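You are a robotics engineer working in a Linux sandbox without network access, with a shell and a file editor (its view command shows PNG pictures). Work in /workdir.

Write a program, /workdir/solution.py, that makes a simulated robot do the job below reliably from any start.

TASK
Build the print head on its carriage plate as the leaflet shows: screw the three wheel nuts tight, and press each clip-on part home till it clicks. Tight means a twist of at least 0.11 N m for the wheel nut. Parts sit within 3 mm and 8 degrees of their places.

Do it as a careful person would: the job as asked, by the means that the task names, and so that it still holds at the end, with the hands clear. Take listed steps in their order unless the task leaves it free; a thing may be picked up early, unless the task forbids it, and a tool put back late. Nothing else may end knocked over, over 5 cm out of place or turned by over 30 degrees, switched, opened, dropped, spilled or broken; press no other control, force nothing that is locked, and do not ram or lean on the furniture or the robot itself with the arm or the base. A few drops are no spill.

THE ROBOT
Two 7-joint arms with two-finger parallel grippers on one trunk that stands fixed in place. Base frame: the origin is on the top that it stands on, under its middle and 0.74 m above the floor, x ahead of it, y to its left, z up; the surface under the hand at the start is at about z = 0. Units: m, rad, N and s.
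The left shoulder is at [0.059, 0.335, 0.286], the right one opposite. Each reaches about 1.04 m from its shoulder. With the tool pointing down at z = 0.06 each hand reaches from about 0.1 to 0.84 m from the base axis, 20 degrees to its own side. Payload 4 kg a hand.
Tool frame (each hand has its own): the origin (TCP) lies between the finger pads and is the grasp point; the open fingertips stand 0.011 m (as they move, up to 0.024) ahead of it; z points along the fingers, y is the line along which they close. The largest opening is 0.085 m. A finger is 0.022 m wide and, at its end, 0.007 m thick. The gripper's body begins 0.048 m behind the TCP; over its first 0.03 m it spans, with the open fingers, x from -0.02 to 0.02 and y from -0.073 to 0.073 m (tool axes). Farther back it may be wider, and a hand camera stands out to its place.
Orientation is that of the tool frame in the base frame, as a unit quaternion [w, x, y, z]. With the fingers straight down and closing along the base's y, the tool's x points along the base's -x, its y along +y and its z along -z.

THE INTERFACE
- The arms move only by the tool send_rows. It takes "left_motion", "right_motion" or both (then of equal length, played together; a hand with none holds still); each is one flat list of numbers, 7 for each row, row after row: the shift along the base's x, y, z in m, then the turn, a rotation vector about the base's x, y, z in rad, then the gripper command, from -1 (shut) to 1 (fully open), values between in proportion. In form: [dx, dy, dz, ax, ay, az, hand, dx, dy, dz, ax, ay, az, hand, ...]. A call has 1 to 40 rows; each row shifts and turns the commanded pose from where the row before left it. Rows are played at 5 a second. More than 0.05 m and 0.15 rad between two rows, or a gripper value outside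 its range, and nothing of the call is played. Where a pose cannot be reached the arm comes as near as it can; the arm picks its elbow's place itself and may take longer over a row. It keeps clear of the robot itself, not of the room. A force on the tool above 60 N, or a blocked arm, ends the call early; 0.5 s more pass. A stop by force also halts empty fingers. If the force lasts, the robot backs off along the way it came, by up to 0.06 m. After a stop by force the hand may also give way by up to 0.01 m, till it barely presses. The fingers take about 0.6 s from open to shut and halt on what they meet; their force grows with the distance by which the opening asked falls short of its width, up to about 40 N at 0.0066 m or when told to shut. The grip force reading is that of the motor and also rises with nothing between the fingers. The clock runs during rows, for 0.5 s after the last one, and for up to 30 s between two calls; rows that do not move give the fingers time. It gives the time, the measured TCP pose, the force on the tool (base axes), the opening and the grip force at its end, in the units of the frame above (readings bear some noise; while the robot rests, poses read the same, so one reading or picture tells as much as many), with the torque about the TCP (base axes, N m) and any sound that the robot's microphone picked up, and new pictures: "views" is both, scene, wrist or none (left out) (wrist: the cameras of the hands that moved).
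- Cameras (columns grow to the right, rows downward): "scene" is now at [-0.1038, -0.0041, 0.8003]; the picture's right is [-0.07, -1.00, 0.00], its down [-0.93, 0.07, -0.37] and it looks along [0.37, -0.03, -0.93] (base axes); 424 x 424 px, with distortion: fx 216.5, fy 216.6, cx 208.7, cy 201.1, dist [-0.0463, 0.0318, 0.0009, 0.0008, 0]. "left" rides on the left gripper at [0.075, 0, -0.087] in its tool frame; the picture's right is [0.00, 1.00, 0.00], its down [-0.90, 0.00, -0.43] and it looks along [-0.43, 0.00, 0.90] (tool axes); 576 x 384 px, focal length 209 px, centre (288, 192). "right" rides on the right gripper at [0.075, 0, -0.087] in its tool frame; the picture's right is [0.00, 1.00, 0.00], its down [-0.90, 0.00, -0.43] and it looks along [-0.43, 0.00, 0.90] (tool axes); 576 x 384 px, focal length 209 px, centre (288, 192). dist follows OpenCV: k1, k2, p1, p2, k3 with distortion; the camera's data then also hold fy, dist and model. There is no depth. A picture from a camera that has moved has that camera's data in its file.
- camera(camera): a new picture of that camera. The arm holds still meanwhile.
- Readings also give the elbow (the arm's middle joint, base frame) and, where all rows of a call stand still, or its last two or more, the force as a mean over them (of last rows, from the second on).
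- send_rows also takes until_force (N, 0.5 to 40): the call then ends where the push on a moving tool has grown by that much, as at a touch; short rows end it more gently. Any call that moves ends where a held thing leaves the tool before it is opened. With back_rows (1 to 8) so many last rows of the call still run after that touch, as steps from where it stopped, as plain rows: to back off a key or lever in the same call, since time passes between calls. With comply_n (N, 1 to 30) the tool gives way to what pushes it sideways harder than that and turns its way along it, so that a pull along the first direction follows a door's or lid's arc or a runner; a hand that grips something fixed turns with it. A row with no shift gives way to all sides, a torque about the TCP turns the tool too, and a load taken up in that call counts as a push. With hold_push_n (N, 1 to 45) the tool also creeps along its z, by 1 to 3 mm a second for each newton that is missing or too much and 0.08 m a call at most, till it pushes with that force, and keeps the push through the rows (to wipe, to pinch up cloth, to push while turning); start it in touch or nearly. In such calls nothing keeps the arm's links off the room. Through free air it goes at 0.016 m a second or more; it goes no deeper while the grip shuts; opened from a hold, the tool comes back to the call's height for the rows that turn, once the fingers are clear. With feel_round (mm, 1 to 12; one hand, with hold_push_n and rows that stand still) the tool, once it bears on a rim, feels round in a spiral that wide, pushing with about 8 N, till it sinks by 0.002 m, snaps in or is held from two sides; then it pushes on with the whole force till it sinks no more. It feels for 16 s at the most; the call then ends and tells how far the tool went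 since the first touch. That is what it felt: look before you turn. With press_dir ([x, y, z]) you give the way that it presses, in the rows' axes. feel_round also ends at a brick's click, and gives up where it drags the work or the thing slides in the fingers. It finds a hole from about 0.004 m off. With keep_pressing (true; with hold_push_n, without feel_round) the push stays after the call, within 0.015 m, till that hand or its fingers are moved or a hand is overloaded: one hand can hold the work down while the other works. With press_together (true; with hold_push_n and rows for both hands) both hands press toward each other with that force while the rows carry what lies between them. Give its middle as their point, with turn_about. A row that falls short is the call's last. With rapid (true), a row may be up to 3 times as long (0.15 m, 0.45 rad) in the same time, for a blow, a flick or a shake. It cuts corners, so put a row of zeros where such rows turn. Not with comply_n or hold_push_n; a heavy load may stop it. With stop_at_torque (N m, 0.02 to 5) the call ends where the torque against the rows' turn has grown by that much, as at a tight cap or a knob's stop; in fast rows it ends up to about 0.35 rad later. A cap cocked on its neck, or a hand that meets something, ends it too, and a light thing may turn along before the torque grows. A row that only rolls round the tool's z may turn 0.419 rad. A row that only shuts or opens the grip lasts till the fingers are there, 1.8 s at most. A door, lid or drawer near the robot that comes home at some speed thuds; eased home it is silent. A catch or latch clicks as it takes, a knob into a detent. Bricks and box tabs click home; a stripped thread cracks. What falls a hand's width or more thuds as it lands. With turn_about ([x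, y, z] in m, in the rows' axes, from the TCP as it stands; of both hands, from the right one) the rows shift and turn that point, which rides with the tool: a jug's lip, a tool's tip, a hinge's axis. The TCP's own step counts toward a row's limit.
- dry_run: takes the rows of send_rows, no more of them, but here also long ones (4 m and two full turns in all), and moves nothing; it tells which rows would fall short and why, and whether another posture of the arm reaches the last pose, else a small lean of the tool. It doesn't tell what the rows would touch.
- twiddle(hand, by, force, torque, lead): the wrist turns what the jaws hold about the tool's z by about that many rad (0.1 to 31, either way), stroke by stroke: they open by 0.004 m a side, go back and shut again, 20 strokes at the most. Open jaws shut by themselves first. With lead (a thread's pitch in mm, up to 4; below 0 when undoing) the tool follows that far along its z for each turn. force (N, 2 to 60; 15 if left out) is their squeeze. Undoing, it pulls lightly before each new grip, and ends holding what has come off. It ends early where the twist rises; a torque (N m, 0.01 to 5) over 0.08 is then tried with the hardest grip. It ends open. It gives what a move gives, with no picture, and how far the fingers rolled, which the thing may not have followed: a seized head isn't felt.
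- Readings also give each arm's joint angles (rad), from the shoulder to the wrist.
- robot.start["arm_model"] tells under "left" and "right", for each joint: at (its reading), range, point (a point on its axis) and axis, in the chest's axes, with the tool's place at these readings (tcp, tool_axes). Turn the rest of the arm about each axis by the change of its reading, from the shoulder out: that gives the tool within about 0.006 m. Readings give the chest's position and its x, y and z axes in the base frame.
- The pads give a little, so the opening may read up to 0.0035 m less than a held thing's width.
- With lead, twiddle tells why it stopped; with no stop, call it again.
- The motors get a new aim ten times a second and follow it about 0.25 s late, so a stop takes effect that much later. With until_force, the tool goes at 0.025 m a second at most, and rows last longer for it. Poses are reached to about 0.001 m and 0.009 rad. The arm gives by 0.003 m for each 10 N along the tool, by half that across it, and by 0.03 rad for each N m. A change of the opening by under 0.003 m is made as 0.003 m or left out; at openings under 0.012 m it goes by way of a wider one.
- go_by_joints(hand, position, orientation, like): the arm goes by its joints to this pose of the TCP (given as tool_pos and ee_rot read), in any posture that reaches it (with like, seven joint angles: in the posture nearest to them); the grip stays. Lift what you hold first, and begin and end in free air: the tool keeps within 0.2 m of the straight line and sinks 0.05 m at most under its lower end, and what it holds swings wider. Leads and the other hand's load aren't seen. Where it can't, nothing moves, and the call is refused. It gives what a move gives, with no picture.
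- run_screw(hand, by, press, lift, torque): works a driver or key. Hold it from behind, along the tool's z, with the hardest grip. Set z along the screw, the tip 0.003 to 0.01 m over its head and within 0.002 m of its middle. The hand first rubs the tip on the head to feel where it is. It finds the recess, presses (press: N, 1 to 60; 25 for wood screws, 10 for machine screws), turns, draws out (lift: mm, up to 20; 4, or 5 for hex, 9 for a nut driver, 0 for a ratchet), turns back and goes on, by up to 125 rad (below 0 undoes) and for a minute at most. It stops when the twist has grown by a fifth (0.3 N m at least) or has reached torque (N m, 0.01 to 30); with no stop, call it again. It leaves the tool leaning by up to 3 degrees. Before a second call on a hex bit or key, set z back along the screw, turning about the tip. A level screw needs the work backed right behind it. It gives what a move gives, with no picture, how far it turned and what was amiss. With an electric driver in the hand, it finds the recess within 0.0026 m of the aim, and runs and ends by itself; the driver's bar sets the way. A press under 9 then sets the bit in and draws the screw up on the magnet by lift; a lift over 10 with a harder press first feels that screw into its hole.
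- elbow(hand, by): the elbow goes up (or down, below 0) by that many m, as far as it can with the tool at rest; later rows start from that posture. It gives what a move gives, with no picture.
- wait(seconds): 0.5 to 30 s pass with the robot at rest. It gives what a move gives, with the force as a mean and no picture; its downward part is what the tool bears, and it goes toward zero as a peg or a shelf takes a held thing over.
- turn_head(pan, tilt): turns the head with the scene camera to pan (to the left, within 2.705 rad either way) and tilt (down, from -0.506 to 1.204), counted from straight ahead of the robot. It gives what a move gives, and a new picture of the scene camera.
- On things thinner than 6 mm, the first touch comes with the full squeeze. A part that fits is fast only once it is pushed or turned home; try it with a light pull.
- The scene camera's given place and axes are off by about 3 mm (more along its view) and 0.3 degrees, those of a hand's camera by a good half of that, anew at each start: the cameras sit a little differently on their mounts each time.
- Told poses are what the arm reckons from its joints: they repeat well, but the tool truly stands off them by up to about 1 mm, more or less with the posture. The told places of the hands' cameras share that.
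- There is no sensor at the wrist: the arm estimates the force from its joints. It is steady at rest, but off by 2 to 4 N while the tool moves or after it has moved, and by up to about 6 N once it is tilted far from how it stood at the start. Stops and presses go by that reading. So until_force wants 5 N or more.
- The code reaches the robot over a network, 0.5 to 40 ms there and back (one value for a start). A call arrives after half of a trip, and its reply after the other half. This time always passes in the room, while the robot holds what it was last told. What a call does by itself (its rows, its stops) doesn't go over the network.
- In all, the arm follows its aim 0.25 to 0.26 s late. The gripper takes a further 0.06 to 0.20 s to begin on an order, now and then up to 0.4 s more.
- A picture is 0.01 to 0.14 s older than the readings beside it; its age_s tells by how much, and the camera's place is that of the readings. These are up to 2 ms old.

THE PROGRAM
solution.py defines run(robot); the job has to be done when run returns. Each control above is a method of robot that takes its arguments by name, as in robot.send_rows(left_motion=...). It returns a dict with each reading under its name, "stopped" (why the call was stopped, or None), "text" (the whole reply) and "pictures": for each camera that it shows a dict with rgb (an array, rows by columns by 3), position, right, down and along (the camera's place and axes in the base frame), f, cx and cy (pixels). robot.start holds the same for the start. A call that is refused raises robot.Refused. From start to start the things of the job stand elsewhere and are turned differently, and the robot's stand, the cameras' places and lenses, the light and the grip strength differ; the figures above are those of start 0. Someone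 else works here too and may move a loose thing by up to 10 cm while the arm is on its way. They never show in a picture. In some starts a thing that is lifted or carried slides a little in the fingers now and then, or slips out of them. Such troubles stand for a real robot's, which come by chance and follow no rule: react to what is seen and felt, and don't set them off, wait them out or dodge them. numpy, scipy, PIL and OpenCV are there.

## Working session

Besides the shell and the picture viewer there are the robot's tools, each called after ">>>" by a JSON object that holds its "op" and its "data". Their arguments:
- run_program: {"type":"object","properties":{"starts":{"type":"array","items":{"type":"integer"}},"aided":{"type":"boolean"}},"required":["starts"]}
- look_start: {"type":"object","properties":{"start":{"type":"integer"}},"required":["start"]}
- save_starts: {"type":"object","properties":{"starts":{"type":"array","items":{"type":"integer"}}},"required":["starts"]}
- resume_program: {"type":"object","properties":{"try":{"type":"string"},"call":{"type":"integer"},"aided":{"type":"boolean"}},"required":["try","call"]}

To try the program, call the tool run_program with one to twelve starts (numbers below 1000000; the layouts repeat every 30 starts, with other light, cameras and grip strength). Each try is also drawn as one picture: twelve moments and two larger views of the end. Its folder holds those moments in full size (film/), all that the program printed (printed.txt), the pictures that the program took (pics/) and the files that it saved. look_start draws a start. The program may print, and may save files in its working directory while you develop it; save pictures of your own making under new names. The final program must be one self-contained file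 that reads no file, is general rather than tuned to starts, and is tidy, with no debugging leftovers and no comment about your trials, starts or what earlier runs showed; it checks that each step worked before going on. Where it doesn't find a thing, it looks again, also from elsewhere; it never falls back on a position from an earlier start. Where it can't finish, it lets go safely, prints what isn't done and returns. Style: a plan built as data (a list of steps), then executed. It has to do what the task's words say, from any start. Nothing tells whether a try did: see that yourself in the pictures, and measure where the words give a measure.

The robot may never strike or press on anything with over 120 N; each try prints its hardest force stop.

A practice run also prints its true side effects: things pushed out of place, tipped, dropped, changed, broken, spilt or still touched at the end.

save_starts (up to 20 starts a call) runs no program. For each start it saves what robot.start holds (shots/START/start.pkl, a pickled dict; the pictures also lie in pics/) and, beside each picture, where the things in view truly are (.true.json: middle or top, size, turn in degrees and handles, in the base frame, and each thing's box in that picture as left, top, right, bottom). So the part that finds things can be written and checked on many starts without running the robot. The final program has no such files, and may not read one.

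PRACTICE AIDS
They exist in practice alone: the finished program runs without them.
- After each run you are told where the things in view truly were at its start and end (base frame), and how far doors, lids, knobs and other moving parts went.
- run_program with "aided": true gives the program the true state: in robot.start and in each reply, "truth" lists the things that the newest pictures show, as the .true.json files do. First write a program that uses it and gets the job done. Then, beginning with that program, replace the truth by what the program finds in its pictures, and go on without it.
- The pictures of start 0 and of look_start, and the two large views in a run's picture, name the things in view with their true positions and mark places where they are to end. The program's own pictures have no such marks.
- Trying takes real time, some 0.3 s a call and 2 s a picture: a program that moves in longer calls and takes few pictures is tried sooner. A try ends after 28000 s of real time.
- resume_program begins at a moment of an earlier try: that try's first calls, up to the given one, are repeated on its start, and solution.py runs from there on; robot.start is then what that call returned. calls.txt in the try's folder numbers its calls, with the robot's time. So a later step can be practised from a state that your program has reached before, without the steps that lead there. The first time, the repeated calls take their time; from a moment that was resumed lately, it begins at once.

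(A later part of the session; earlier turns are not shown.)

>>> {"op": "run_program", "data": {"starts": [73,76,78,80], "aided": true}}

```text
start 73: the program ran to its end; ended at 1288 s after 477 calls; force stops 0; side effects: none; picture: runs/021_start73/film.png
truly, at the start (base frame, m): carriage wheel middle [0.318, 0.135, 0.014], turned -90.0 degrees; carriage wheel middle [0.318, 0.19, 0.014], turned -90.0 degrees; carriage wheel middle [0.444, 0.318, 0.014], turned -16.0 degrees; hot end middle [0.231, -0.188, 0.021], turned 57.0 degrees; wheel nut middle [0.374, 0.292, 0.016], turned -167.0 degrees; wheel nut middle [0.459, 0.264, 0.016], turned -63.0 degrees; wheel nut middle [0.314, 0.347, 0.016], turned -139.0 degrees; hot end saddle middle [0.269, -0.13, 0.025], turned -90.0 degrees; fan shroud middle [0.364, -0.104, 0.028], turned 39.0 degrees; hot end fan middle [0.427, -0.222, 0.014], turned -149.0 degrees; fan guard middle [0.328, -0.296, 0.014], turned -14.0 degrees; bed probe middle [0.306, 0.238, 0.017], turned -57.0 degrees; part blower middle [0.455, -0.282, 0.016], turned -111.0 degrees; belt grip middle [0.424, 0.088, 0.017], turned -70.0 degrees; belt grip middle [0.461, 0.015, 0.017], turned 147.0 degrees; print head leaflet middle [0.623, 0.025, 0.133], turned -89.0 degrees
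truly, at the end (base frame, m): wheel spacer middle [0.377, -0.03, 0.018], turned -143.0 degrees; carriage wheel middle [0.377, -0.03, 0.028], turned -88.0 degrees; carriage wheel middle [0.337, 0.005, 0.028], turned -109.0 degrees; wheel spacer middle [0.337, 0.005, 0.018], turned -84.0 degrees; wheel nut middle [0.376, -0.03, 0.041], turned -55.0 degrees; wheel nut middle [0.337, 0.005, 0.041], turned 134.0 degrees; hot end saddle middle [0.281, 0.005, 0.029], turned -90.0 degrees; fan shroud middle [0.276, 0.005, 0.032], turned 90.0 degrees; fan guard middle [0.276, 0.005, 0.056], turned -90.0 degrees; bed probe middle [0.27, 0.055, 0.021], turned -90.0 degrees; part blower middle [0.27, -0.041, 0.02], turned -91.0 degrees; belt grip middle [0.335, 0.061, 0.021], turned -90.0 degrees; belt grip middle [0.334, -0.051, 0.021], turned 90.0 degrees; yellow filament refill middle [0.653, -0.525, 0.075], turned -95.0 degrees; purple filament refill middle [0.653, -0.525, 0.025], turned -87.0 degrees; spiral vase middle [0.683, 0.47, 0.035], turned 90.0 degrees
The print head is built.
sim 1288s real 1621s cpu 56s rss 446 calls 477 ['the clamp is not between the fingers', 'the clamp is not where it was']

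start 76: the program ran to its end; ended at 1497 s after 618 calls; force stops 0; side effects: none; picture: runs/021_start76/film.png
truly, at the start (base frame, m): carriage wheel middle [0.277, 0.197, 0.014], turned -4.0 degrees; wheel spacer middle [0.268, 0.273, 0.014], turned 74.0 degrees; carriage wheel middle [0.071, 0.233, 0.005], turned 52.0 degrees; carriage wheel middle [0.39, 0.309, 0.014], turned -24.0 degrees; hot end middle [0.208, -0.156, 0.02], turned 100.0 degrees; wheel nut middle [0.314, 0.154, 0.016], turned 1.0 degrees; wheel nut middle [0.303, 0.255, 0.016], turned 80.0 degrees; wheel nut middle [0.269, 0.316, 0.016], turned 87.0 degrees; hot end saddle middle [0.12, -0.154, 0.016], turned 66.0 degrees; hot end clamp middle [0.202, -0.275, 0.015], turned 101.0 degrees; fan shroud middle [0.289, -0.238, 0.028], turned 146.0 degrees; hot end fan middle [0.286, -0.058, 0.014], turned 176.0 degrees; fan guard middle [0.23, -0.078, 0.014], turned 71.0 degrees; bed probe middle [0.313, 0.373, 0.017], turned -75.0 degrees; part blower middle [0.355, -0.225, 0.016], turned -90.0 degrees; belt grip middle [0.386, 0.077, 0.017], turned 172.0 degrees
truly, at the end (base frame, m): wheel spacer middle [0.286, 0.055, 0.018], turned 113.0 degrees; carriage wheel middle [0.326, 0.02, 0.028], turned -8.0 degrees; carriage wheel middle [0.286, 0.055, 0.028], turned 57.0 degrees; wheel spacer middle [0.327, 0.02, 0.018], turned 57.0 degrees; wheel nut middle [0.327, 0.02, 0.041], turned 58.0 degrees; wheel nut middle [0.287, 0.055, 0.041], turned 53.0 degrees; hot end saddle middle [0.231, 0.055, 0.029], turned -90.0 degrees; fan shroud middle [0.226, 0.055, 0.032], turned -90.0 degrees; fan guard middle [0.226, 0.055, 0.056], turned 90.0 degrees; bed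 probe middle [0.219, 0.105, 0.021], turned -90.0 degrees; part blower middle [0.22, 0.01, 0.02], turned -90.0 degrees; belt grip middle [0.284, 0.111, 0.021], turned 90.0 degrees; belt grip middle [0.285, -0.001, 0.021], turned -90.0 degrees; yellow filament refill middle [0.603, -0.475, 0.075], turned -95.0 degrees; purple filament refill middle [0.603, -0.475, 0.025], turned -87.0 degrees; spiral vase middle [0.633, 0.52, 0.035], turned 90.0 degrees
The print head is built.
sim 1497s real 1905s cpu 52s rss 441 calls 618 ['no mount saddle', 'no mount guard']

start 78: the program ran to its end; ended at 1468 s after 566 calls; force stops 0; side effects: none; picture: runs/021_start78/film.png
truly, at the start (base frame, m): wheel spacer middle [0.23, 0.226, 0.014], turned 141.0 degrees; carriage wheel middle [0.318, 0.135, 0.014], turned -90.0 degrees; carriage wheel middle [0.302, 0.193, 0.014], turned -79.0 degrees; wheel spacer middle [0.265, 0.255, 0.014], turned 103.0 degrees; carriage wheel middle [0.34, 0.268, 0.014], turned -175.0 degrees; hot end middle [0.165, -0.109, 0.011], turned -19.0 degrees; wheel nut middle [0.367, 0.213, 0.016], turned -115.0 degrees; wheel nut middle [0.445, 0.269, 0.016], turned 23.0 degrees; wheel nut middle [0.358, 0.379, 0.007], turned 89.0 degrees; hot end saddle middle [0.269, -0.13, 0.025], turned -90.0 degrees; hot end clamp middle [0.16, -0.269, 0.006], turned 149.0 degrees; fan shroud middle [0.289, -0.196, 0.028], turned -21.0 degrees; hot end fan middle [0.347, -0.216, 0.014], turned -142.0 degrees; fan guard middle [0.353, -0.293, 0.014], turned 50.0 degrees; bed probe middle [0.285, 0.335, 0.017], turned 60.0 degrees; part blower middle [0.425, -0.311, 0.016], turned -144.0 degrees
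truly, at the end (base frame, m): carriage wheel middle [0.376, 0.04, 0.028], turned -105.0 degrees; carriage wheel middle [0.336, 0.005, 0.028], turned -75.0 degrees; carriage wheel middle [0.376, -0.03, 0.028], turned 140.0 degrees; hot end middle [0.279, 0.005, 0.031], turned -90.0 degrees; wheel nut middle [0.376, 0.04, 0.041], turned -136.0 degrees; wheel nut middle [0.377, -0.03, 0.041], turned 6.0 degrees; wheel nut middle [0.337, 0.005, 0.041], turned -5.0 degrees; hot end saddle middle [0.281, 0.005, 0.029], turned -90.0 degrees; hot end clamp middle [0.302, 0.005, 0.046], turned 90.0 degrees; fan shroud middle [0.276, 0.005, 0.032], turned -90.0 degrees; hot end fan middle [0.276, 0.005, 0.052], turned -90.0 degrees; fan guard middle [0.276, 0.005, 0.056], turned 90.0 degrees; bed probe middle [0.269, 0.055, 0.021], turned -90.0 degrees; part blower middle [0.27, -0.04, 0.02], turned -91.0 degrees; belt grip middle [0.335, -0.051, 0.021], turned 90.0 degrees; belt grip middle [0.334, 0.061, 0.021], turned -90.0 degrees
The print head is built.
sim 1468s real 1790s cpu 51s rss 443 calls 566 ['the wheel is not where it was', 'no mount hot end', 'no mount clamp']

start 80: the program ran to its end; ended at 1472 s after 543 calls; force stops 0; side effects: none; picture: runs/021_start80/film.png
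truly, at the start (base frame, m): carriage wheel middle [0.19, -0.103, 0.014], turned -177.0 degrees; carriage wheel middle [0.276, 0.159, 0.014], turned -115.0 degrees; carriage wheel middle [0.306, 0.342, 0.014], turned 38.0 degrees; hot end middle [0.182, -0.176, 0.02], turned -7.0 degrees; wheel nut middle [0.398, 0.254, 0.016], turned -173.0 degrees; wheel nut middle [0.448, 0.249, 0.007], turned 70.0 degrees; wheel nut middle [0.269, 0.243, 0.016], turned 52.0 degrees; hot end saddle middle [0.059, -0.116, 0.016], turned -91.0 degrees; hot end clamp middle [0.177, -0.331, 0.015], turned -77.0 degrees; fan shroud middle [0.263, -0.315, 0.028], turned 53.0 degrees; hot end fan middle [0.312, -0.106, 0.014], turned -53.0 degrees; fan guard middle [0.243, -0.235, 0.014], turned -98.0 degrees; bed probe middle [0.263, 0.309, 0.017], turned 165.0 degrees; part blower middle [0.404, -0.289, 0.016], turned -123.0 degrees; belt grip middle [0.449, 0.086, 0.008], turned 104.0 degrees; belt grip middle [0.363, 0.146, 0.017], turned 110.0 degrees
truly, at the end (base frame, m): wheel spacer middle [0.326, -0.03, 0.018], turned 53.0 degrees; carriage wheel middle [0.326, -0.03, 0.028], turned -175.0 degrees; wheel spacer middle [0.287, 0.005, 0.018], turned -20.0 degrees; carriage wheel middle [0.287, 0.005, 0.028], turned -26.0 degrees; wheel nut middle [0.287, 0.005, 0.041], turned 67.0 degrees; wheel nut middle [0.327, -0.03, 0.041], turned 49.0 degrees; hot end saddle middle [0.231, 0.005, 0.029], turned -90.0 degrees; fan shroud middle [0.226, 0.005, 0.032], turned 90.0 degrees; fan guard middle [0.226, 0.005, 0.056], turned -90.0 degrees; bed probe middle [0.22, 0.055, 0.021], turned -90.0 degrees; part blower middle [0.22, -0.041, 0.02], turned -89.0 degrees; belt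 grip middle [0.285, -0.051, 0.021], turned 90.0 degrees; belt grip middle [0.285, 0.061, 0.021], turned 90.0 degrees; yellow filament refill middle [0.603, -0.525, 0.075], turned -95.0 degrees; purple filament refill middle [0.603, -0.525, 0.025], turned -87.0 degrees; spiral vase middle [0.633, 0.47, 0.035], turned 90.0 degrees
The print head is built.
sim 1472s real 1857s cpu 84s rss 443 calls 543 []
```

```bash
cd /workdir; ls runs | tail -5; for s in 73 76 78 80; do echo == $s; grep -n '!!' runs/021_start$s/log.txt | head; done
```

```text
020_start91
021_start73
021_start76
021_start78
021_start80
== 73
184:[268 955s c34] !! the clamp is not between the fingers
188:[277 972s c38] !! the clamp is not where it was
== 76
218:[314 1011s c31] !! no mount saddle
322:[494 1300s c44] !! no mount guard
== 78
92:[133 228s c18] !! the wheel is not where it was
184:[270 990s c28] !! no mount hot end
236:[367 1154s c39] !! no mount clamp
== 80
```

```bash
cd /workdir; cat src/a_geom.py src/b_parts.py
```

```text
"""Builds the print head on its carriage plate, in the order of the leaflet.

Lengths of shapes are given in mm, everything else in m and rad. A part's own frame is the one it has
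on the finished plate: x to the right, y towards the wheels, z up, the origin under its middle.
"""
from collections import namedtuple
from contextlib import suppress
from dataclasses import dataclass, replace
from functools import cached_property, lru_cache, partial
from itertools import product

import cv2
import numpy as np
from scipy.optimize import linprog
from scipy.spatial import ConvexHull
from scipy.spatial.transform import Rotation

MM = 0.001
UP = np.array([0.0, 0.0, 1.0])
SIDES = [sign * axis for axis in np.eye(3) for sign in (1, -1)]


# ---------------------------------------------------------------- poses (4 x 4 matrices)

def turn(vector):
    return Rotation.from_rotvec(vector).as_matrix()


def turn_of(matrix):
    return Rotation.from_matrix(matrix[:3, :3]).as_rotvec()


def pose(place=(0, 0, 0), rotation=np.eye(3)):
    result = np.eye(4)
    result[:3, :3], result[:3, 3] = rotation, place
    return result


def spin(x=0.0, y=0.0, z=0.0):
    return pose(rotation=turn([x, y, z]))


def shift(x=0.0, y=0.0, z=0.0):
    return pose((x, y, z))


def inverse(frame):
    return pose(-frame[:3, :3].T @ frame[:3, 3], frame[:3, :3].T)


def apply(frame, points):
    return np.asarray(points) @ frame[:3, :3].T + frame[:3, 3]


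def turned_about(frame, point, rotation):
    return pose(point) @ pose(rotation=rotation) @ pose(-point) @ frame


def twisted(frame, twist):
    """The frame after a small shift and turn, both in its own axes."""
    return frame @ pose(twist[:3], turn(twist[3:]))


def twist_between(first, second):
    step = inverse(first) @ second
    return np.r_[step[:3, 3], turn_of(step)]


def norm(vector):
    return np.linalg.norm(vector, axis=-1)


def unit(vector):
    return vector / (norm(vector)[..., None] + 1e-12)


def wrap(angle):
    return (angle + np.pi) % (2 * np.pi) - np.pi


# ---------------------------------------------------------------- shapes made of convex pieces

Piece = namedtuple("Piece", "corners paint")
Mark = namedtuple("Mark", "line normal paint", defaults=[None])     # a line on a face; with a paint, a patch


def box(x0, x1, y0, y1, z0, z1, paint):
    return Piece(MM * np.array([(x, y, z) for x in (x0, x1) for y in (y0, y1) for z in (z0, z1)]), paint)


def prism(outline, z0, z1, paint):
    return Piece(MM * np.array([(x, y, z) for x, y in outline for z in (z0, z1)]), paint)


def circle(radius, z, at=(0, 0)):
    angles = np.linspace(0, 2 * np.pi, 25)
    return np.c_[at[0] + 1.005 * radius * np.cos(angles), at[1] + 1.005 * radius * np.sin(angles), np.full(25, z)]


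def lathe(profile, paint, at=(0, 0)):
    """A round piece about z, from (radius, z) pairs."""
    return Piece(MM * np.vstack([circle(radius, z, at)[:-1] for radius, z in profile]), paint)


def lathe_y(profile, height, paint):
    """A round piece about a line along y, from (radius, y) pairs."""
    return Piece(lathe(profile, paint).corners[:, [0, 2, 1]] + MM * height * UP, paint)


def ring(radius, z, paint=None):
    """A round mark on a part's top or, at z = 0, on its underside."""
    return Mark(MM * circle(radius, z), UP if z else -UP, paint)


def oblong(x, y, z, paint=None):
    return Mark(MM * np.array([(-x, -y, z), (x, -y, z), (x, y, z), (-x, y, z), (-x, -y, z)]), UP if z else -UP, paint)


class Solid:
    """Convex pieces that can hide things and be bumped into."""

    def __init__(self, pieces):
        self.pieces = pieces
        self.hulls = [ConvexHull(piece.corners) for piece in pieces]
        faces = [hull.equations[np.unique(hull.equations.round(5) + 0.0, axis=0, return_index=True)[1]]
                 for hull in self.hulls]
        self.planes = np.vstack(faces)
        self.firsts = np.cumsum([0] + [len(face) for face in faces[:-1]])
        self.corners = np.vstack([piece.corners for piece in pieces])
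        self.middle = (self.corners.min(0) + self.corners.max(0)) / 2
        self.radius = norm(self.corners - self.middle).max()

    def gaps(self, points):
        """Distance of each point from each piece, below zero inside it."""
        return np.maximum.reduceat(points @ self.planes[:, :3].T + self.planes[:, 3], self.firsts, axis=1)

    def hides(self, points, eye, grown=-0.12 * MM):
        """Which points have a piece between them and the eye."""
        height = points @ self.planes[:, :3].T + self.planes[:, 3] - grown
        slope = (eye - points) @ self.planes[:, :3].T
        crossing = -height / np.where(np.abs(slope) < 1e-12, 1e-12, slope)
        enter = np.maximum.reduceat(np.where(slope <= -1e-12, crossing, 0), self.firsts, axis=1)
        leave = np.minimum.reduceat(np.where(slope > -1e-12, crossing, 1), self.firsts, axis=1)
        return (np.maximum(enter, 0) < np.minimum(leave, 1)).any(1)


class Shape(Solid):
    """A solid with sample points on its edges and faces, to lay over pictures."""

    def __init__(self, pieces, marks=(), spacing=1.3 * MM, ups=SIDES):
        super().__init__(pieces)
        self.marks = marks
        self.ups = np.array(ups)        # the directions that may point up when it lies on flat ground
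        self.paints = np.array([piece.paint for piece in pieces])
        edges = [edge for index in range(len(pieces)) for edge in self._edges_of(index)]
        edges += [(a, b, mark.normal, mark.normal, -1) for mark in marks for a, b in zip(mark.line, mark.line[1:])]
        rows = []
        for a, b, left, right, index in edges:
            count = max(1, round(norm(b - a) / spacing))
            rows += [np.r_[a + (b - a) * (k + 0.5) / count, unit(b - a), left, right, index, norm(b - a) / count]
                     for k in range(count)]
        rows = np.array(rows)
        owner = rows[:, 12].astype(int)
        alike = (self.paints[None] == self.paints[owner][:, None]) & (np.arange(len(pieces)) != owner[:, None])
        buried = (self.gaps(rows[:, :3]) < np.where(alike, 0.05 * MM, -0.1 * MM)).any(1) & (owner >= 0)
        rows, self.owner = rows[~buried], owner[~buried]
        self.points, self.along, self.left, self.right = (rows[:, k:k + 3] for k in (0, 3, 6, 9))
        self.length = rows[:, 13]
        self.rounded = ((self.left * self.right).sum(1) > 0.94) & (self.owner >= 0)
        self.cloud = np.vstack([self.points[::2], self._skin(2.5 * spacing)])

    def _edges_of(self, index):
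        hull = self.hulls[index]
        for face, (corners, neighbours) in enumerate(zip(hull.simplices, hull.neighbors)):
            for opposite, other in enumerate(neighbours):
                left, right = hull.equations[face, :3], hull.equations[other, :3]
                if other > face and left @ right < 0.9995:
                    a, b = hull.points[np.delete(corners, opposite)]
                    yield a, b, left, right, index

    def _skin(self, spacing):
        """Points spread evenly over the outer faces."""
        triangles = np.vstack([hull.points[hull.simplices] for hull in self.hulls])
        normals = np.vstack([hull.equations[:, :3] for hull in self.hulls])
        sides = triangles[:, 1:] - triangles[:, :1]
        total = np.cumsum(norm(np.cross(sides[:, 0], sides[:, 1])) / 2)
        chosen = np.searchsorted(total, np.arange(spacing ** 2 / 2, total[-1], spacing ** 2))
        weights = np.arange(len(chosen))[:, None] * np.array([0.75488, 0.56984]) % 1
        weights = np.where(weights.sum(1, keepdims=True) > 1, 1 - weights, weights)
        points = triangles[chosen, 0] + np.einsum("nk,nkd->nd", weights, sides[chosen])
        return points[self.gaps(points + 0.1 * MM * normals[chosen]).min(1) > 0]


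# ---------------------------------------------------------------- the parts, the board and the hand

# Where a part can be taken: the point between the pads, the axis they close along, the width there,
# and how far past the point the fingertips should reach.
Handle = namedtuple("Handle", "point axis width depth")


def handle(point, axis, width, depth=3):
    return Handle(MM * np.array(point, float), np.eye(3)["xyz".index(axis)], MM * width, MM * depth)


@dataclass(eq=False)
class Kind:
    name: str
    paint: str                  # the one to look for
    shape: Shape
    handles: list
    turns: int = 1              # how many turns about z leave it the same; 0 if it is round
    two_sided: bool = False     # whether it is the same upside down
    twins: tuple = ()           # turned frames in which its outline is the same; only details tell them apart

    @cached_property
    def painted(self):
        return np.vstack([piece.corners for piece in self.shape.pieces if piece.paint == self.paint])

    @cached_property
    def spot(self):
        return (self.painted.min(0) + self.painted.max(0)) / 2


def rolled(axis, height, count):
    """The frames turned by equal steps about a level axis so many mm high."""
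    return tuple(turned_about(np.eye(4), MM * height * UP, turn(2 * np.pi * k / count * np.eye(3)["xy".index(axis)]))
                 for k in range(1, count))


def both_sides(x0, x1, *rest):
    return [box(x0, x1, *rest), box(-x1, -x0, *rest)]


SPACER = Kind("spacer", "red", Shape(
    [lathe([(6, 0), (6, 10)], "red")], [ring(3.5, 10, "hollow"), ring(3.5, 0, "hollow")], 1.0 * MM),
    [handle((0, 0, 5), "x", 12)], turns=0, two_sided=True)
WHEEL = Kind("wheel", "black", Shape(
    [lathe([(9.5, 0), (12, 2.5), (12, 7.5), (9.5, 10)], "black")],
    [ring(radius, z, paint) for z in (0, 10) for radius, paint in ((8.3, "metal"), (2.9, "any"))]),
    [handle((0, 0, 5), "x", 24)], turns=0, two_sided=True)
NUT = Kind("nut", "blue", Shape(
    [lathe([(10.3, 6), (10.3, 14)], "blue"), lathe([(6, 0), (6, 6)], "blue")],
    [ring(2.6, 14, "hollow"), ring(3.5, 0, "hollow")]),
    [handle((0, 0, 10), "x", 20.6, 4)], turns=0)
SADDLE = Kind("saddle", "green", Shape(
    [box(-13.5, 13.5, -30, 27, 0, 7, "green"), box(-18, 18, -30, -25.2, 0, 7, "green"),
     box(-18, 18, 12.2, 27, 0, 7, "green"), *both_sides(10, 13.5, -11.5, 10, 6, 12, "green"),
     *both_sides(6.7, 13.7, 17.1, 22.1, 6, 31.6, "green")]),
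    [handle((0, -1, 6), "x", 27), handle((0, -1.5, 3.5), "y", 57), handle((0, -18, 3.5), "z", 7)])
HOT_END = Kind("hot end", "red", Shape(
    [lathe_y([(11, -11), (11, 13.1)], 11, "metal"), lathe_y([(7.9, 13.1), (7.9, 18.5)], 11, "metal"),
     lathe_y([(6, 18.5), (6, 24.6)], 11, "metal"), lathe_y([(7.9, 24.6), (7.9, 28.7)], 11, "metal"),
     box(-7.8, 7.8, -25.3, -14.8, 1, 17.7, "red"), lathe_y([(3.5, -25.3), (3.5, -28.5), (0.7, -31.2)], 11, "any")],
    ups=unit(np.array([(0, 0, 1), (3, 0, 1), (-3, 0, 1), (0, 1, 0), (0, -1, 0)]))),
    [handle((0, 1, 11), "x", 22), handle((0, -1.25, 11), "y", 59.9), handle((0, 1, 11), "z", 22)])
CLAMP = Kind("clamp", "orange", Shape(
    [box(-16.8, 16.8, -5.5, 5.5, 0, 11, "orange")], [oblong(14.3, 3.1, 0, "hollow")]),
    [handle((0, 0, 5.5), "x", 33.6, 2.5), handle((0, 0, 5.5), "y", 11, 1), handle((0, 0, 5.5), "z", 11)],
    turns=2, twins=rolled("x", 5.5, 4))
SHROUD = Kind("shroud", "white", Shape(
    [*both_sides(14.2, 18.2, -18.2, 18.2, 0, 31, "white"), box(-18.2, 18.2, -18.2, 18.2, 31, 37.5, "white")],
    [oblong(16, 16, 37.5), ring(13, 35.5, "any")]),
    [handle((0, 0, 28), "x", 36.4, 5), handle((0, 0, 33), "y", 36.4)], turns=2)
FAN = Kind("fan", "black", Shape(
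    [box(-15, 15, -15, 15, 0, 10, "black")], [ring(6.5, 10, "orange")]),
    [handle((0, 0, 7), "x", 30, 2.5), handle((0, 0, 5), "z", 10)], turns=4)
GUARD = Kind("guard", "yellow", Shape(
    [box(-17.8, 17.8, -17.8, 17.8, 0, 8.7, "yellow")]),
    [handle((0, 0, 5), "x", 35.6, 2.5), handle((0, 0, 4.35), "z", 8.7)], turns=4, twins=rolled("x", 4.35, 2))
# The rings of its grille (gap, bar, gap, bar) on the upper and on the lower face.
GRILLE = MM * np.array([[circle(radius, z) for radius in (5.5, 7.8, 10, 12.3)] for z in (8.5, 5.2)])
BLOWER = Kind("blower", "teal", Shape(
    [box(-15, 15, -15, 15, 0, 13, "black"),
     prism([(-13.5, -15), (8, -15), (-18.2, -32), (-23.8, -29.2)], 0, 9.6, "teal")], [ring(5.7, 13, "metal")]),
    [handle((12, 0, 6.5), "y", 30), handle((0, 0, 6.5), "x", 30), handle((0, 0, 6.5), "z", 13)])
PROBE = Kind("probe", "purple", Shape(
    [box(-7, 7, -14, 14, 0, 15, "purple"), lathe_y([(5, -14), (5, -20), (3.1, -24)], 8, "white"),
     lathe_y([(0.8, -24), (0.8, -32)], 8, "any")], [oblong(4.3, 9.3, 0, "hollow")]),
    [handle((0, 0, 7.5), "x", 14, -1), handle((0, 0, 7.5), "z", 15), handle((0, -19, 8), "x", 10, 2)],
    twins=rolled("y", 7.5, 4))
BELT_GRIP = Kind("belt grip", "grey", Shape(
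    [box(-9, 9, -7.5, 7.5, 0, 9, "grey"), box(-9, 9, -7.5, -1, 9, 15, "grey"), box(-9, 9, 1, 7.5, 9, 15, "grey")],
    [oblong(9, 1, 15, "any"), oblong(5.3, 4.3, 0, "hollow")]),
    [handle((0, 0, 6), "y", 15, 2), handle((0, 0, 6), "x", 18, 2), handle((0, 0, 7.5), "z", 15)], turns=2)

# The board's frame has its origin in the middle of the plate's top, which lies this high over the table.
PLATE_TOP = 0.013
PLATE_HALF = (71.5, 75.5)
STUDS = [(-35, 58), (35, 58), (0, 18)]
STUD_HEIGHT = 32.5
BOSSES = [(-56, 16, 4.75, 3.75), (56, 16, 4.75, 3.75), (-50, -40, 3.75, 8.75), (50, -40, 6.75, 8.75),
          (0, -34, 4.75, 13.75)]


def plate_shape():
    """Studs, bosses and those stretches of the plate's rim that its jig leaves free."""
    x, y = PLATE_HALF
    stretches = [[(a * x, b * 15, 0), (a * x, b * 55, 0)] for a in (1, -1) for b in (1, -1)]
    stretches += [[(b * 15, a * y, 0), (b * 52, a * y, 0)] for a in (1, -1) for b in (1, -1)]
    pieces = [box(u - w, u + w, v - d, v + d, 0, 3, "black") for u, v, w, d in BOSSES]
    pieces += [lathe([(2.5, 0), (2.5, STUD_HEIGHT)], "metal", at) for at in STUDS]
    return Shape(pieces, [Mark(MM * np.array(line), UP) for line in stretches], 1.8 * MM)


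PLATE = plate_shape()
BOARD = Shape([box(-360, 360, -110, 170, -13, -4, "wood"), box(-72, 72, -76, 76, -4, 0, "metal"),
               box(-360, 360, -110, -104, -4, 0, "wood"), box(-360, 360, 164, 170, -4, 0, "wood"),
               *both_sides(354, 360, -110, 170, -4, 0, "wood"), box(-351, -229, 155, 163, -4, 21, "wood"),
               box(-78, 78, -82, 82, -4, -0.5, "grey")], spacing=3 * MM)
LEAFLET_FOOT, LEAFLET_LEAN = 0.2, 0.53       # it stands behind the board and leans back


def fingertip(opening):
    """How far the fingertips stand ahead of the TCP; they swing on links."""
    return np.sqrt(0.05715 ** 2 - (opening / 2 - 0.0049) ** 2) - 0.032


WRIST = [lathe([(60, -370), (60, -250), (48, -85)], "hand"), box(30, 92, -17, 17, -122, -78, "hand")]


def hand_pieces(opening):
    tip, half = fingertip(opening) / MM, opening / 2 / MM
    pieces = [box(-22, 22, -45, 45, -85, -48, "hand")]
    pad = [(7.5, 0), (11, 3.5), (11, 38), (-11, 38), (-11, 3.5), (-7.5, 0)]
    back = [(6.5, 6), (11, 6), (12.7, 10), (12.7, 40), (6.5, 40)]
    heel = [(6.5, 38), (16, 38), (35, 47), (42, 65), (6.5, 48)]
    knuckle = [(half - 1, tip - 40), (half + 12, tip - 39), (half + 40, tip - 65), (66, -70), (6, -62)]
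    for side in (1, -1):
        corners = [[(x, half + y, tip - z) for x, z in pad for y in (0, 6.7)],
                   *([(x, half + y, tip - z) for x in (-8, 8) for y, z in link] for link in (back, heel)),
                   [(x, y, z) for x in (-19.5, 19.5) for y, z in knuckle]]
        pieces += [Piece(MM * np.multiply(points, (1, side, 1)), "hand") for points in corners]
    return pieces


@lru_cache(maxsize=None)
def hand_solid(millimetres, with_wrist=False):
    return Solid(hand_pieces(millimetres * MM) + WRIST * with_wrist)


# One of these bears each arm, and one the head.
COLUMN = Solid([lathe([(50, 0), (50, 330)], "robot"), lathe([(62, 0), (62, 12)], "robot")])


# ---------------------------------------------------------------- the plan: the leaflet's steps

# The seat is in mm on the plate. A part is lined up `hover` mm over it, and has found its way in once it is
# under `entry` mm.
Step = namedtuple("Step", "action kind seat hover entry", defaults=[9, 2.2])

PLAN = [*(Step("lay", SPACER, (*stud, 0), hover=36, entry=29) for stud in STUDS),
        *(Step("lay", WHEEL, (*stud, 10), hover=26, entry=19) for stud in STUDS),
        *(Step("screw", NUT, (*stud, 20.5), hover=16, entry=8) for stud in STUDS),
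        Step("clip", SADDLE, (0, -36.7, 0)),
        Step("lay", HOT_END, (0, -38.5, 7), hover=26),
        Step("clip", CLAMP, (0, -17.1, 27.4)),
        Step("clip", SHROUD, (0, -43, 0), hover=26),
        Step("clip", FAN, (0, -43, 34)),
        Step("clip", GUARD, (0, -43, 38.3)),
        Step("clip", BLOWER, (50, -40, 0)),
        Step("clip", PROBE, (-50, -40, 0)),
        Step("clip", BELT_GRIP, (-56, 16, 0)),
        Step("clip", BELT_GRIP, (56, 16, 0))]


def seat_of(step, board):
    return board @ pose(MM * np.array(step.seat))
```

```bash
cd /workdir; cat src/g_job.py
```

```text
# ---------------------------------------------------------------- the work

TIGHT = 0.16        # N m, with a margin over the twist that the task asks for
PITCH = 0.8         # mm
# Where a part that won't go in is tried next: mm beside its seat, in the tool's axes.
TRIALS = [(0, 0), (0.8, 0), (-0.8, 0), (0, 1.2), (0, -1.2), (1.6, 0), (-1.6, 0), (2.6, 0), (-2.6, 0)]
SEARCH_ORDER = [SADDLE, GUARD, PROBE, NUT, BLOWER, FAN, CLAMP, HOT_END, SPACER, WHEEL, SHROUD, BELT_GRIP]


class Setback(Exception):
    """An attempt has failed; another may work."""


class Stuck(Exception):
    """The job can't go on."""


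def survey_poses(side):
    return [pointing_down(0.34, 0.36 * side, 0.17, np.pi) @ spin(y=-0.35),
            pointing_down(0.42, 0.36 * side, 0.17, np.pi),
            pointing_down(0.42, 0.11 * side, 0.17, np.pi),
            pointing_down(0.24, 0.08 * side, 0.17, np.pi),
            pointing_down(0.16, -0.08 * side, 0.17, np.pi - side * np.pi / 2)]


class Bench:
    """Knows where the board and the parts are, and looks for them."""

    def __init__(self, robot):
        self.arms = [Arm(robot, "left"), Arm(robot, "right")]
        self.board = None
        self.loose, self.done = [], []
        self.mirages = []               # parts that a close look did not bear out

    def fitted(self, board):
        return [Part(step.kind, seat_of(step, board), 1.0) for step in self.done]

    def solids(self, board):
        return [(part.kind.shape, part.frame) for part in self.fitted(board)]

    def around(self, but=None):
        parts = [part for part in self.loose + self.fitted(self.board) if part is not but]
        return Surroundings(self.board, self.arms, parts)

    def go(self, arm, goal, opening=None):
        """Takes one hand to the goal, with the other out of its way. An empty hand that has no way there sets out
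        anew from its parking place."""
        empty = not len(arm.load)
        for other in self.arms:
            if other is not arm or empty and arm.elbow_lean > 1.1:
                other.go_home()
        if arm.travel(goal, opening) == OUT_OF_REACH and empty:
            arm.go_home()
            arm.travel(goal, opening)

    def views_from(self, arm, poses):
        views = []
        for tool in poses:
            self.go(arm, tool, WIDEST)
            views.append(arm.look())
        return views

    def survey(self, twist):
        """Pictures of the whole table, with the hands twisted by that angle."""
        views = []
        for arm in self.arms:
            poses = [arm.freed(tool @ spin(z=twist)) for tool in survey_poses(arm.sign)]
            own = self.views_from(arm, [tool for tool in poses if arm.chain.solve(tool) is not None])
            arm.table_colour = table_colour(own) if arm.table_colour is None else arm.table_colour
            views += own
        return views

    def look_around(self, arm, part, distance):
        return self.views_from(arm, viewpoints(arm, part.frame, part.place, distance, self.around()))

    def set_up(self):
        """Finds the board, the plate as each arm sees it, and the parts."""
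        for arm in self.arms:
            arm.swing_home()
        views = []
        for twist in (0, 0.7, -0.7):
            views += self.survey(twist)
            board = find_board(views)
            if board is not None:
                break
        else:
            raise Stuck("the board is nowhere to be seen")
        board, self.loose, self.mirages = calibrate(views, board, self.solids(board)), [], []
        for arm in reversed(self.arms):
            arm.board = board
            close = self.views_from(arm, [pointing_down(*board[:2, 3], height, np.pi - arm.sign * yaw)
                                          for height, yaw in ((0.12, 2.1), (0.1, 0.6), (0.12, -0.9))])
            arm.board = self.board = calibrate(close, board, self.solids(board))
            if agreement(close, PLATE, arm.board, self.solids(board))[0] < 0.35:
                raise Stuck("the plate can't be made out")
            views += close
        for kind in SEARCH_ORDER:
            self.note(views, kind)

    def missing(self, kind):
        return sum(step.kind is kind for step in PLAN[len(self.done):]) - sum(part.kind is kind for part in self.loose)

    def obstacles(self, board, but=None):
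        loose = [(part.kind.shape, part.frame) for part in self.loose if part is not but]
        return [(PLATE, board)] + self.solids(board) + loose

    def note(self, views, kind, fallen=False):
        """Adds the missing parts of that kind which the pictures show. Fallen ones may lie on other things."""
        mirages = [part for part in self.mirages if part.kind is kind]
        if self.missing(kind) > 0:
            found = search(views, kind, self.board, self.loose + self.fitted(self.board) + mirages, self.missing(kind))
            self.loose += [replace(part, fallen=fallen) for part in found]
        if self.missing(kind) > 0 and fallen and len(views) > 1:
            part = search_propped(views, kind, self.board, self.obstacles(self.board))
            self.loose += [part] if part and not any(part.overlaps(other) for other in mirages) else []

    def look_for(self, kind, arm=None, last=None):
        """Looks for missing parts: where the arm last had one, and then all over the table."""
        rounds = [lambda: [arm.look()], lambda: self.look_around(arm, last, 0.13)] if arm else []
        rounds += [partial(self.survey, 0), self.plate_views, partial(self.survey, 0.7), partial(self.survey, -0.7)]
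        views = []
        for more in rounds:
            views += more()
            self.note(views, kind, True)
            if self.missing(kind) <= 0:
                return
        self.mirages.clear()
        self.note(views, kind, True)

    def plate_views(self):
        arm = max(self.arms, key=lambda arm: arm.sign * self.board[1, 3])
        return self.views_from(arm, viewpoints(arm, self.board, self.board[:3, 3], 0.13, self.around()))

    def is_plain(self, part):
        """Whether one picture is enough to tell how the part lies."""
        heights = ground(self.board, apply(part.frame, part.kind.shape.cloud))
        return part.frame[2, 2] > 0.999 and np.ptp(heights) < MM and not part.kind.twins and not part.fallen

    def examine(self, part, arm, thorough):
        """The part as new pictures show it: the one from where the hand is and, in doubt, some from its sides."""
        kind, solids = part.kind, self.obstacles(arm.board, part)
        others = [other for other in self.loose + self.fitted(arm.board) if other is not part]
        views = [] if thorough else [arm.look()]
        seen = confirmed(views, part, arm.board, others, solids, SURE + 0.12)
        if thorough or seen.score > SURE / 2 and not (seen.score > SURE and self.is_plain(seen)):
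            views += self.look_around(arm, part, 0.075)
            if not views:
                return part
            seen = confirmed(views, part, arm.board, others, solids, 1.0)
        self.loose.remove(part)
        if seen.score < 0.8 * SURE:
            self.mirages.append(part)
            self.look_for(kind, arm, part)
            raise Setback(f"the {kind.name} is not where it was")
        for index, other in enumerate(self.loose):
            if norm(other.place - seen.place) < 0.08 and not other.fallen:
                fresh = measured(views, other.kind, other.frame, arm.board)
                self.loose[index] = fresh if fresh.score > max(SURE, 0.8 * other.score) else other
        self.loose.append(seen)
        return seen


class Fitter(Bench):
    """Takes the parts and fits them."""

    def __init__(self, robot):
        super().__init__(robot)
        self.failures = []              # arms and tool poses with which the present step has gone wrong
        self.detour = 0                 # the cost of setting a part down on the way; it grows each time
        self.held = None

    def carry_out(self, step):
        self.failures, self.detour, trouble = [], 5, None
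        for _ in range(14):
            try:
                grasp = self.take(self.choose(step))
                if grasp.direct and self.mount(grasp, step):
                    self.done.append(step)
                    return
                self.detour += 3
                self.set_down()
            except Setback as setback:
                trouble = setback
        raise Stuck(trouble or f"the {step.kind.name} won't go onto its seat")

    def choose(self, step):
        """A grasp, planned on fresh pictures: of a part that has fallen onto the plate, of one for the step, or else
        of one that is in its way."""
        if self.missing(step.kind) > 0:
            self.look_for(step.kind)
        parts = [part for part in self.loose if part.kind is step.kind]
        if not parts:
            raise Stuck(f"no {step.kind.name} is to be found")
        grasp, part = self.fresh_grasp(list(filter(self.is_on_plate, self.loose)) or parts, step)
        if not grasp:
            near = [other for other in self.loose if other is not part and norm(other.place - part.place) < 0.07]
            grasp = near and self.fresh_grasp(near, step)[0]
        if not grasp:
            raise Setback(f"the fingers can't get at the {part.kind.name}")
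        return grasp

    def is_on_plate(self, part):
        return on_plate(self.board, apply(part.frame, part.kind.shape.cloud))

    def plan_grasp(self, part, step):
        seat = seat_of(step, self.board) if part.kind is step.kind and not self.is_on_plate(part) else None
        return best_grasp(part, seat, self.around(part), self.failures, self.detour)

    def fresh_grasp(self, parts, step):
        """Goes to the handiest of the parts and examines it; gives its grasp, if there is one, and the part."""
        plans = [(self.plan_grasp(part, step), part) for part in parts]
        grasp, part = min(plans, key=lambda plan: plan[0].cost if plan[0] else np.inf)
        arm = grasp.arm if grasp else max(self.arms, key=lambda arm: arm.sign * part.place[1])
        thorough = not grasp or not self.is_plain(part) or bool(self.failures)
        if not thorough:
            self.go(arm, arm.freed(grasp.tool), WIDEST)
        part = self.examine(part, arm, thorough)
        return self.plan_grasp(part, step), part

    def give_up(self, grasp, reason):
        """Opens the fingers and draws back from a grasp that has gone wrong."""
        self.failures.append((grasp.arm, grasp.tool))
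        grasp.arm.grip(grasp.opening)
        grasp.arm.rise()
        raise Setback(reason)

    def take(self, grasp):
        """Closes the fingers on the part and lifts it; the grasp then tells where it sits in them."""
        arm, part, kind = grasp.arm, grasp.part, grasp.part.kind
        above = arm.freed(grasp.tool)
        self.go(arm, above, grasp.opening)
        if not arm.is_at(above, 6 * MM) or not arm.lower(grasp.tool):
            self.give_up(grasp, f"the hand is stopped short of the {kind.name}")
        view, others = arm.look(), [(BOARD, shift(z=-MM) @ arm.board)] + self.solids(arm.board)
        frame = fit([view], kind.shape, part.frame, spread((2, 2, 0.1), (0.1, 0.1, 4 if kind.turns else 0.1)),
                    others=others, level=True)
        plain = view.shows(apply(frame, kind.shape.cloud), others).mean() > 0.6 and not self.failures
        there = likeness(view, kind, frame, 2)[0] > SURE / 2 or agreement([view], kind.shape, frame, others)[0] > 0.4
        if plain and not there:
            self.give_up(grasp, f"the {kind.name} is not between the fingers")
        arm.grip(0)
        if abs(arm.opening - grasp.handle.width) > 3.5 * MM:
            self.give_up(grasp, f"the fingers have not closed squarely on the {kind.name}")
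        moved = apply(frame, kind.shape.middle) - part.place + grasp.tool[:3, 3] - arm.tool[:3, 3]
        grasp.hold = pose(moved @ arm.tool[:3, :3] * (1, 0, 1)) @ grasp.hold
        if grasp.direct:
            grasp.hold = self.hold_in(arm.look(), grasp)
        self.loose.remove(part)
        self.lift(grasp)
        return grasp

    def lift(self, grasp):
        self.held, grasp.arm.load = grasp, apply(grasp.hold, grasp.part.kind.shape.corners)
        grasp.arm.rise()
        self.check_hold()

    def hold_in(self, view, grasp):
        """The held part's frame in the tool's, as the picture shows it."""
        frame = fit([view], grasp.part.kind.shape, view.tool @ grasp.hold, spread((1.5, 1.5, 0.05), 0.05))
        return inverse(view.tool) @ frame

    def check_hold(self):
        """If the part has left the fingers, looks for it."""
        grasp = self.held
        arm, kind = grasp.arm, grasp.part.kind
        if arm.opening < grasp.handle.width - 4 * MM or "left the tool" in (arm.reply["stopped"] or ""):
            last = Part(kind, laid_level(kind.shape, arm.tool @ grasp.hold, self.board), 0.0)
            self.release()
            arm.travel(arm.freed(arm.aim), WIDEST)
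            self.look_for(kind, arm, last)
            raise Setback(f"the {kind.name} has slipped out of the fingers")

    def release(self):
        grasp, self.held = self.held, None
        grasp.arm.load = np.zeros((0, 3))
        grasp.arm.grip(grasp.opening)

    def carry(self, goal):
        """Tells whether the hand has come to the goal with its part."""
        self.go(self.held.arm, goal)
        self.check_hold()
        return self.held.arm.is_at(goal, 0.01, 0.1)

    def set_down(self):
        """Puts the held part on a free spot, or else back where it was."""
        grasp = self.held
        arm, kind = grasp.arm, grasp.part.kind
        for goal in (landing(grasp, self.around()), grasp.tool):
            if goal is not None and self.carry(arm.freed(goal)):
                break
        arm.lower(goal)
        self.check_hold()
        self.loose.append(Part(kind, laid_level(kind.shape, arm.tool @ grasp.hold, self.board), SURE))
        self.release()
        arm.rise()

    def line_up(self, grasp, step):
        """Brings the part over its seat and measures both in one picture. Gives the seat, or None if the arm
        can't get there or the part has slid in the fingers."""
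        arm, shape = grasp.arm, step.kind.shape
        if not self.carry(shift(z=MM * (step.hover + 3)) @ seat_of(step, arm.board) @ inverse(grasp.hold)):
            return None
        view = arm.look()
        hold = self.hold_in(view, grasp)
        if abs(hold[0, 3] - grasp.hold[0, 3]) > 1.3 * MM:
            return None
        arm.middles.append(apply(hold, grasp.handle.point)[1])
        grasp.hold = shift(y=(np.median(arm.middles) - arm.middles[-1]) / 2) @ hold
        others = self.solids(arm.board) + [(shape, view.tool @ hold)]
        board = fit([view], PLATE, arm.board, spread((1, 1, 0.01), (0.01, 0.01, 0.1)), (2.5, 2, 1.5), others)
        if agreement([view], PLATE, board, others)[0] < 0.35:
            self.set_down()
            self.set_up()
            raise Setback("the plate is not where it was")
        return seat_of(step, board)

    def mount(self, grasp, step):
        """Fits the held part and tells whether it did; if not, it holds it again."""
        arm, seat = grasp.arm, self.line_up(grasp, step)
        if seat is None:
            return False
        clicks, goal = arm.clicks, seat @ inverse(grasp.hold)

        def height():
            return (arm.tool[2, 3] - goal[2, 3]) / MM

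        def goes_in(aside):
            arm.follow([shift(z=MM * step.hover) @ goal @ shift(*MM * np.array(aside))])
            arm.touch(MM * (step.hover + 4))
            if step.action == "clip" and arm.clicks == clicks:
                arm.press(25, 1)
            self.check_hold()
            return arm.clicks > clicks or height() < step.entry

        if any(goes_in(aside) for aside in TRIALS):
            left, left_at = height(), arm.aim
            self.release()
            if step.action == "screw":
                home = self.tighten(grasp, seat, left)
            elif step.action == "clip":
                if arm.clicks == clicks:
                    self.touch_top(grasp, seat, left)
                    arm.press(54, 5)
                home = arm.clicks > clicks
            else:
                home = (left < 1.2 or self.touch_top(grasp, seat, left) < 1.5) and self.shows_on(seat, step.kind, arm)
            arm.rise()
            if home:
                return True
            arm.travel(arm.freed(left_at), grasp.opening)
            arm.lower(left_at)
            arm.grip(0)
        self.failures.append((arm, grasp.tool))
        self.lift(grasp)
        return False

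    def touch_top(self, grasp, seat, height):
        """Sets both fingertips on the part, which stands about so many mm over its seat; tells how many it is."""
        arm, cloud, width = grasp.arm, grasp.part.kind.shape.cloud, grasp.handle.width
        opening, top = max(7 * MM, width - 14 * MM), cloud[norm(cloud[:, :2]) < width / 2 + MM, 2].max()
        goal = seat @ pose(top * UP, grasp.hold[:3, :3].T) @ shift(z=-fingertip(opening))
        above = shift(z=MM * (max(height, 2) + 6)) @ goal
        arm.follow([shift(z=above[2, 3] - arm.aim[2, 3]) @ arm.aim, above], pace=0.01)
        arm.grip(opening)
        arm.touch(arm.tool[2, 3] - goal[2, 3] + 5 * MM)
        return (arm.tool[2, 3] - goal[2, 3]) / MM

    def tighten(self, grasp, seat, height):
        """Runs the nut down its stud, from so many mm over its seat. It is tight once a new try can't turn it any
        more. Tells whether it is tight and down; if not, it is undone."""
        arm, tight = grasp.arm, False
        goal = seat @ inverse(shift(x=-grasp.hold[0, 3]) @ grasp.hold)
        arm.follow([shift(z=MM * height) @ goal])
        for _ in range(7):
            stopped = arm.call("twiddle", hand=arm.side, by=31, force=15, torque=TIGHT, lead=PITCH)
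            tight = "torque" in (stopped or "") and arm.reply["fingers rolled"] < 1
            if tight:
                break
        arm.grip(grasp.opening)
        height = self.touch_top(grasp, seat, height)
        if tight and -4 < height < 1.8:
            return True
        arm.rise()
        arm.travel(shift(z=MM * height) @ goal, grasp.opening)
        for _ in range(3):
            if arm.call("twiddle", hand=arm.side, by=-31, force=15, lead=-PITCH):
                break
        arm.grip(grasp.opening)
        return False

    def shows_on(self, seat, kind, arm):
        """Whether a picture from above shows the part on its seat."""
        arm.rise()
        return likeness(arm.look(), kind, seat, 2)[0] > SURE / 2

    def clear_away(self):
        """Sets down what is still held and takes the hands away."""
        if self.held:
            with suppress(Setback):
                self.set_down()
        for arm in self.arms:
            arm.go_home()


def run(robot):
    fitter = Fitter(robot)
    try:
        fitter.set_up()
        for step in PLAN:
            fitter.carry_out(step)
    except (Stuck, robot.Refused) as reason:
        print(f"Stopped: {reason}.")
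    fitter.clear_away()
    undone = [f"{step.action} the {step.kind.name}" for step in PLAN[len(fitter.done):]]
    print("Not done: " + ", ".join(undone) + "." if undone else "The print head is built.")
```

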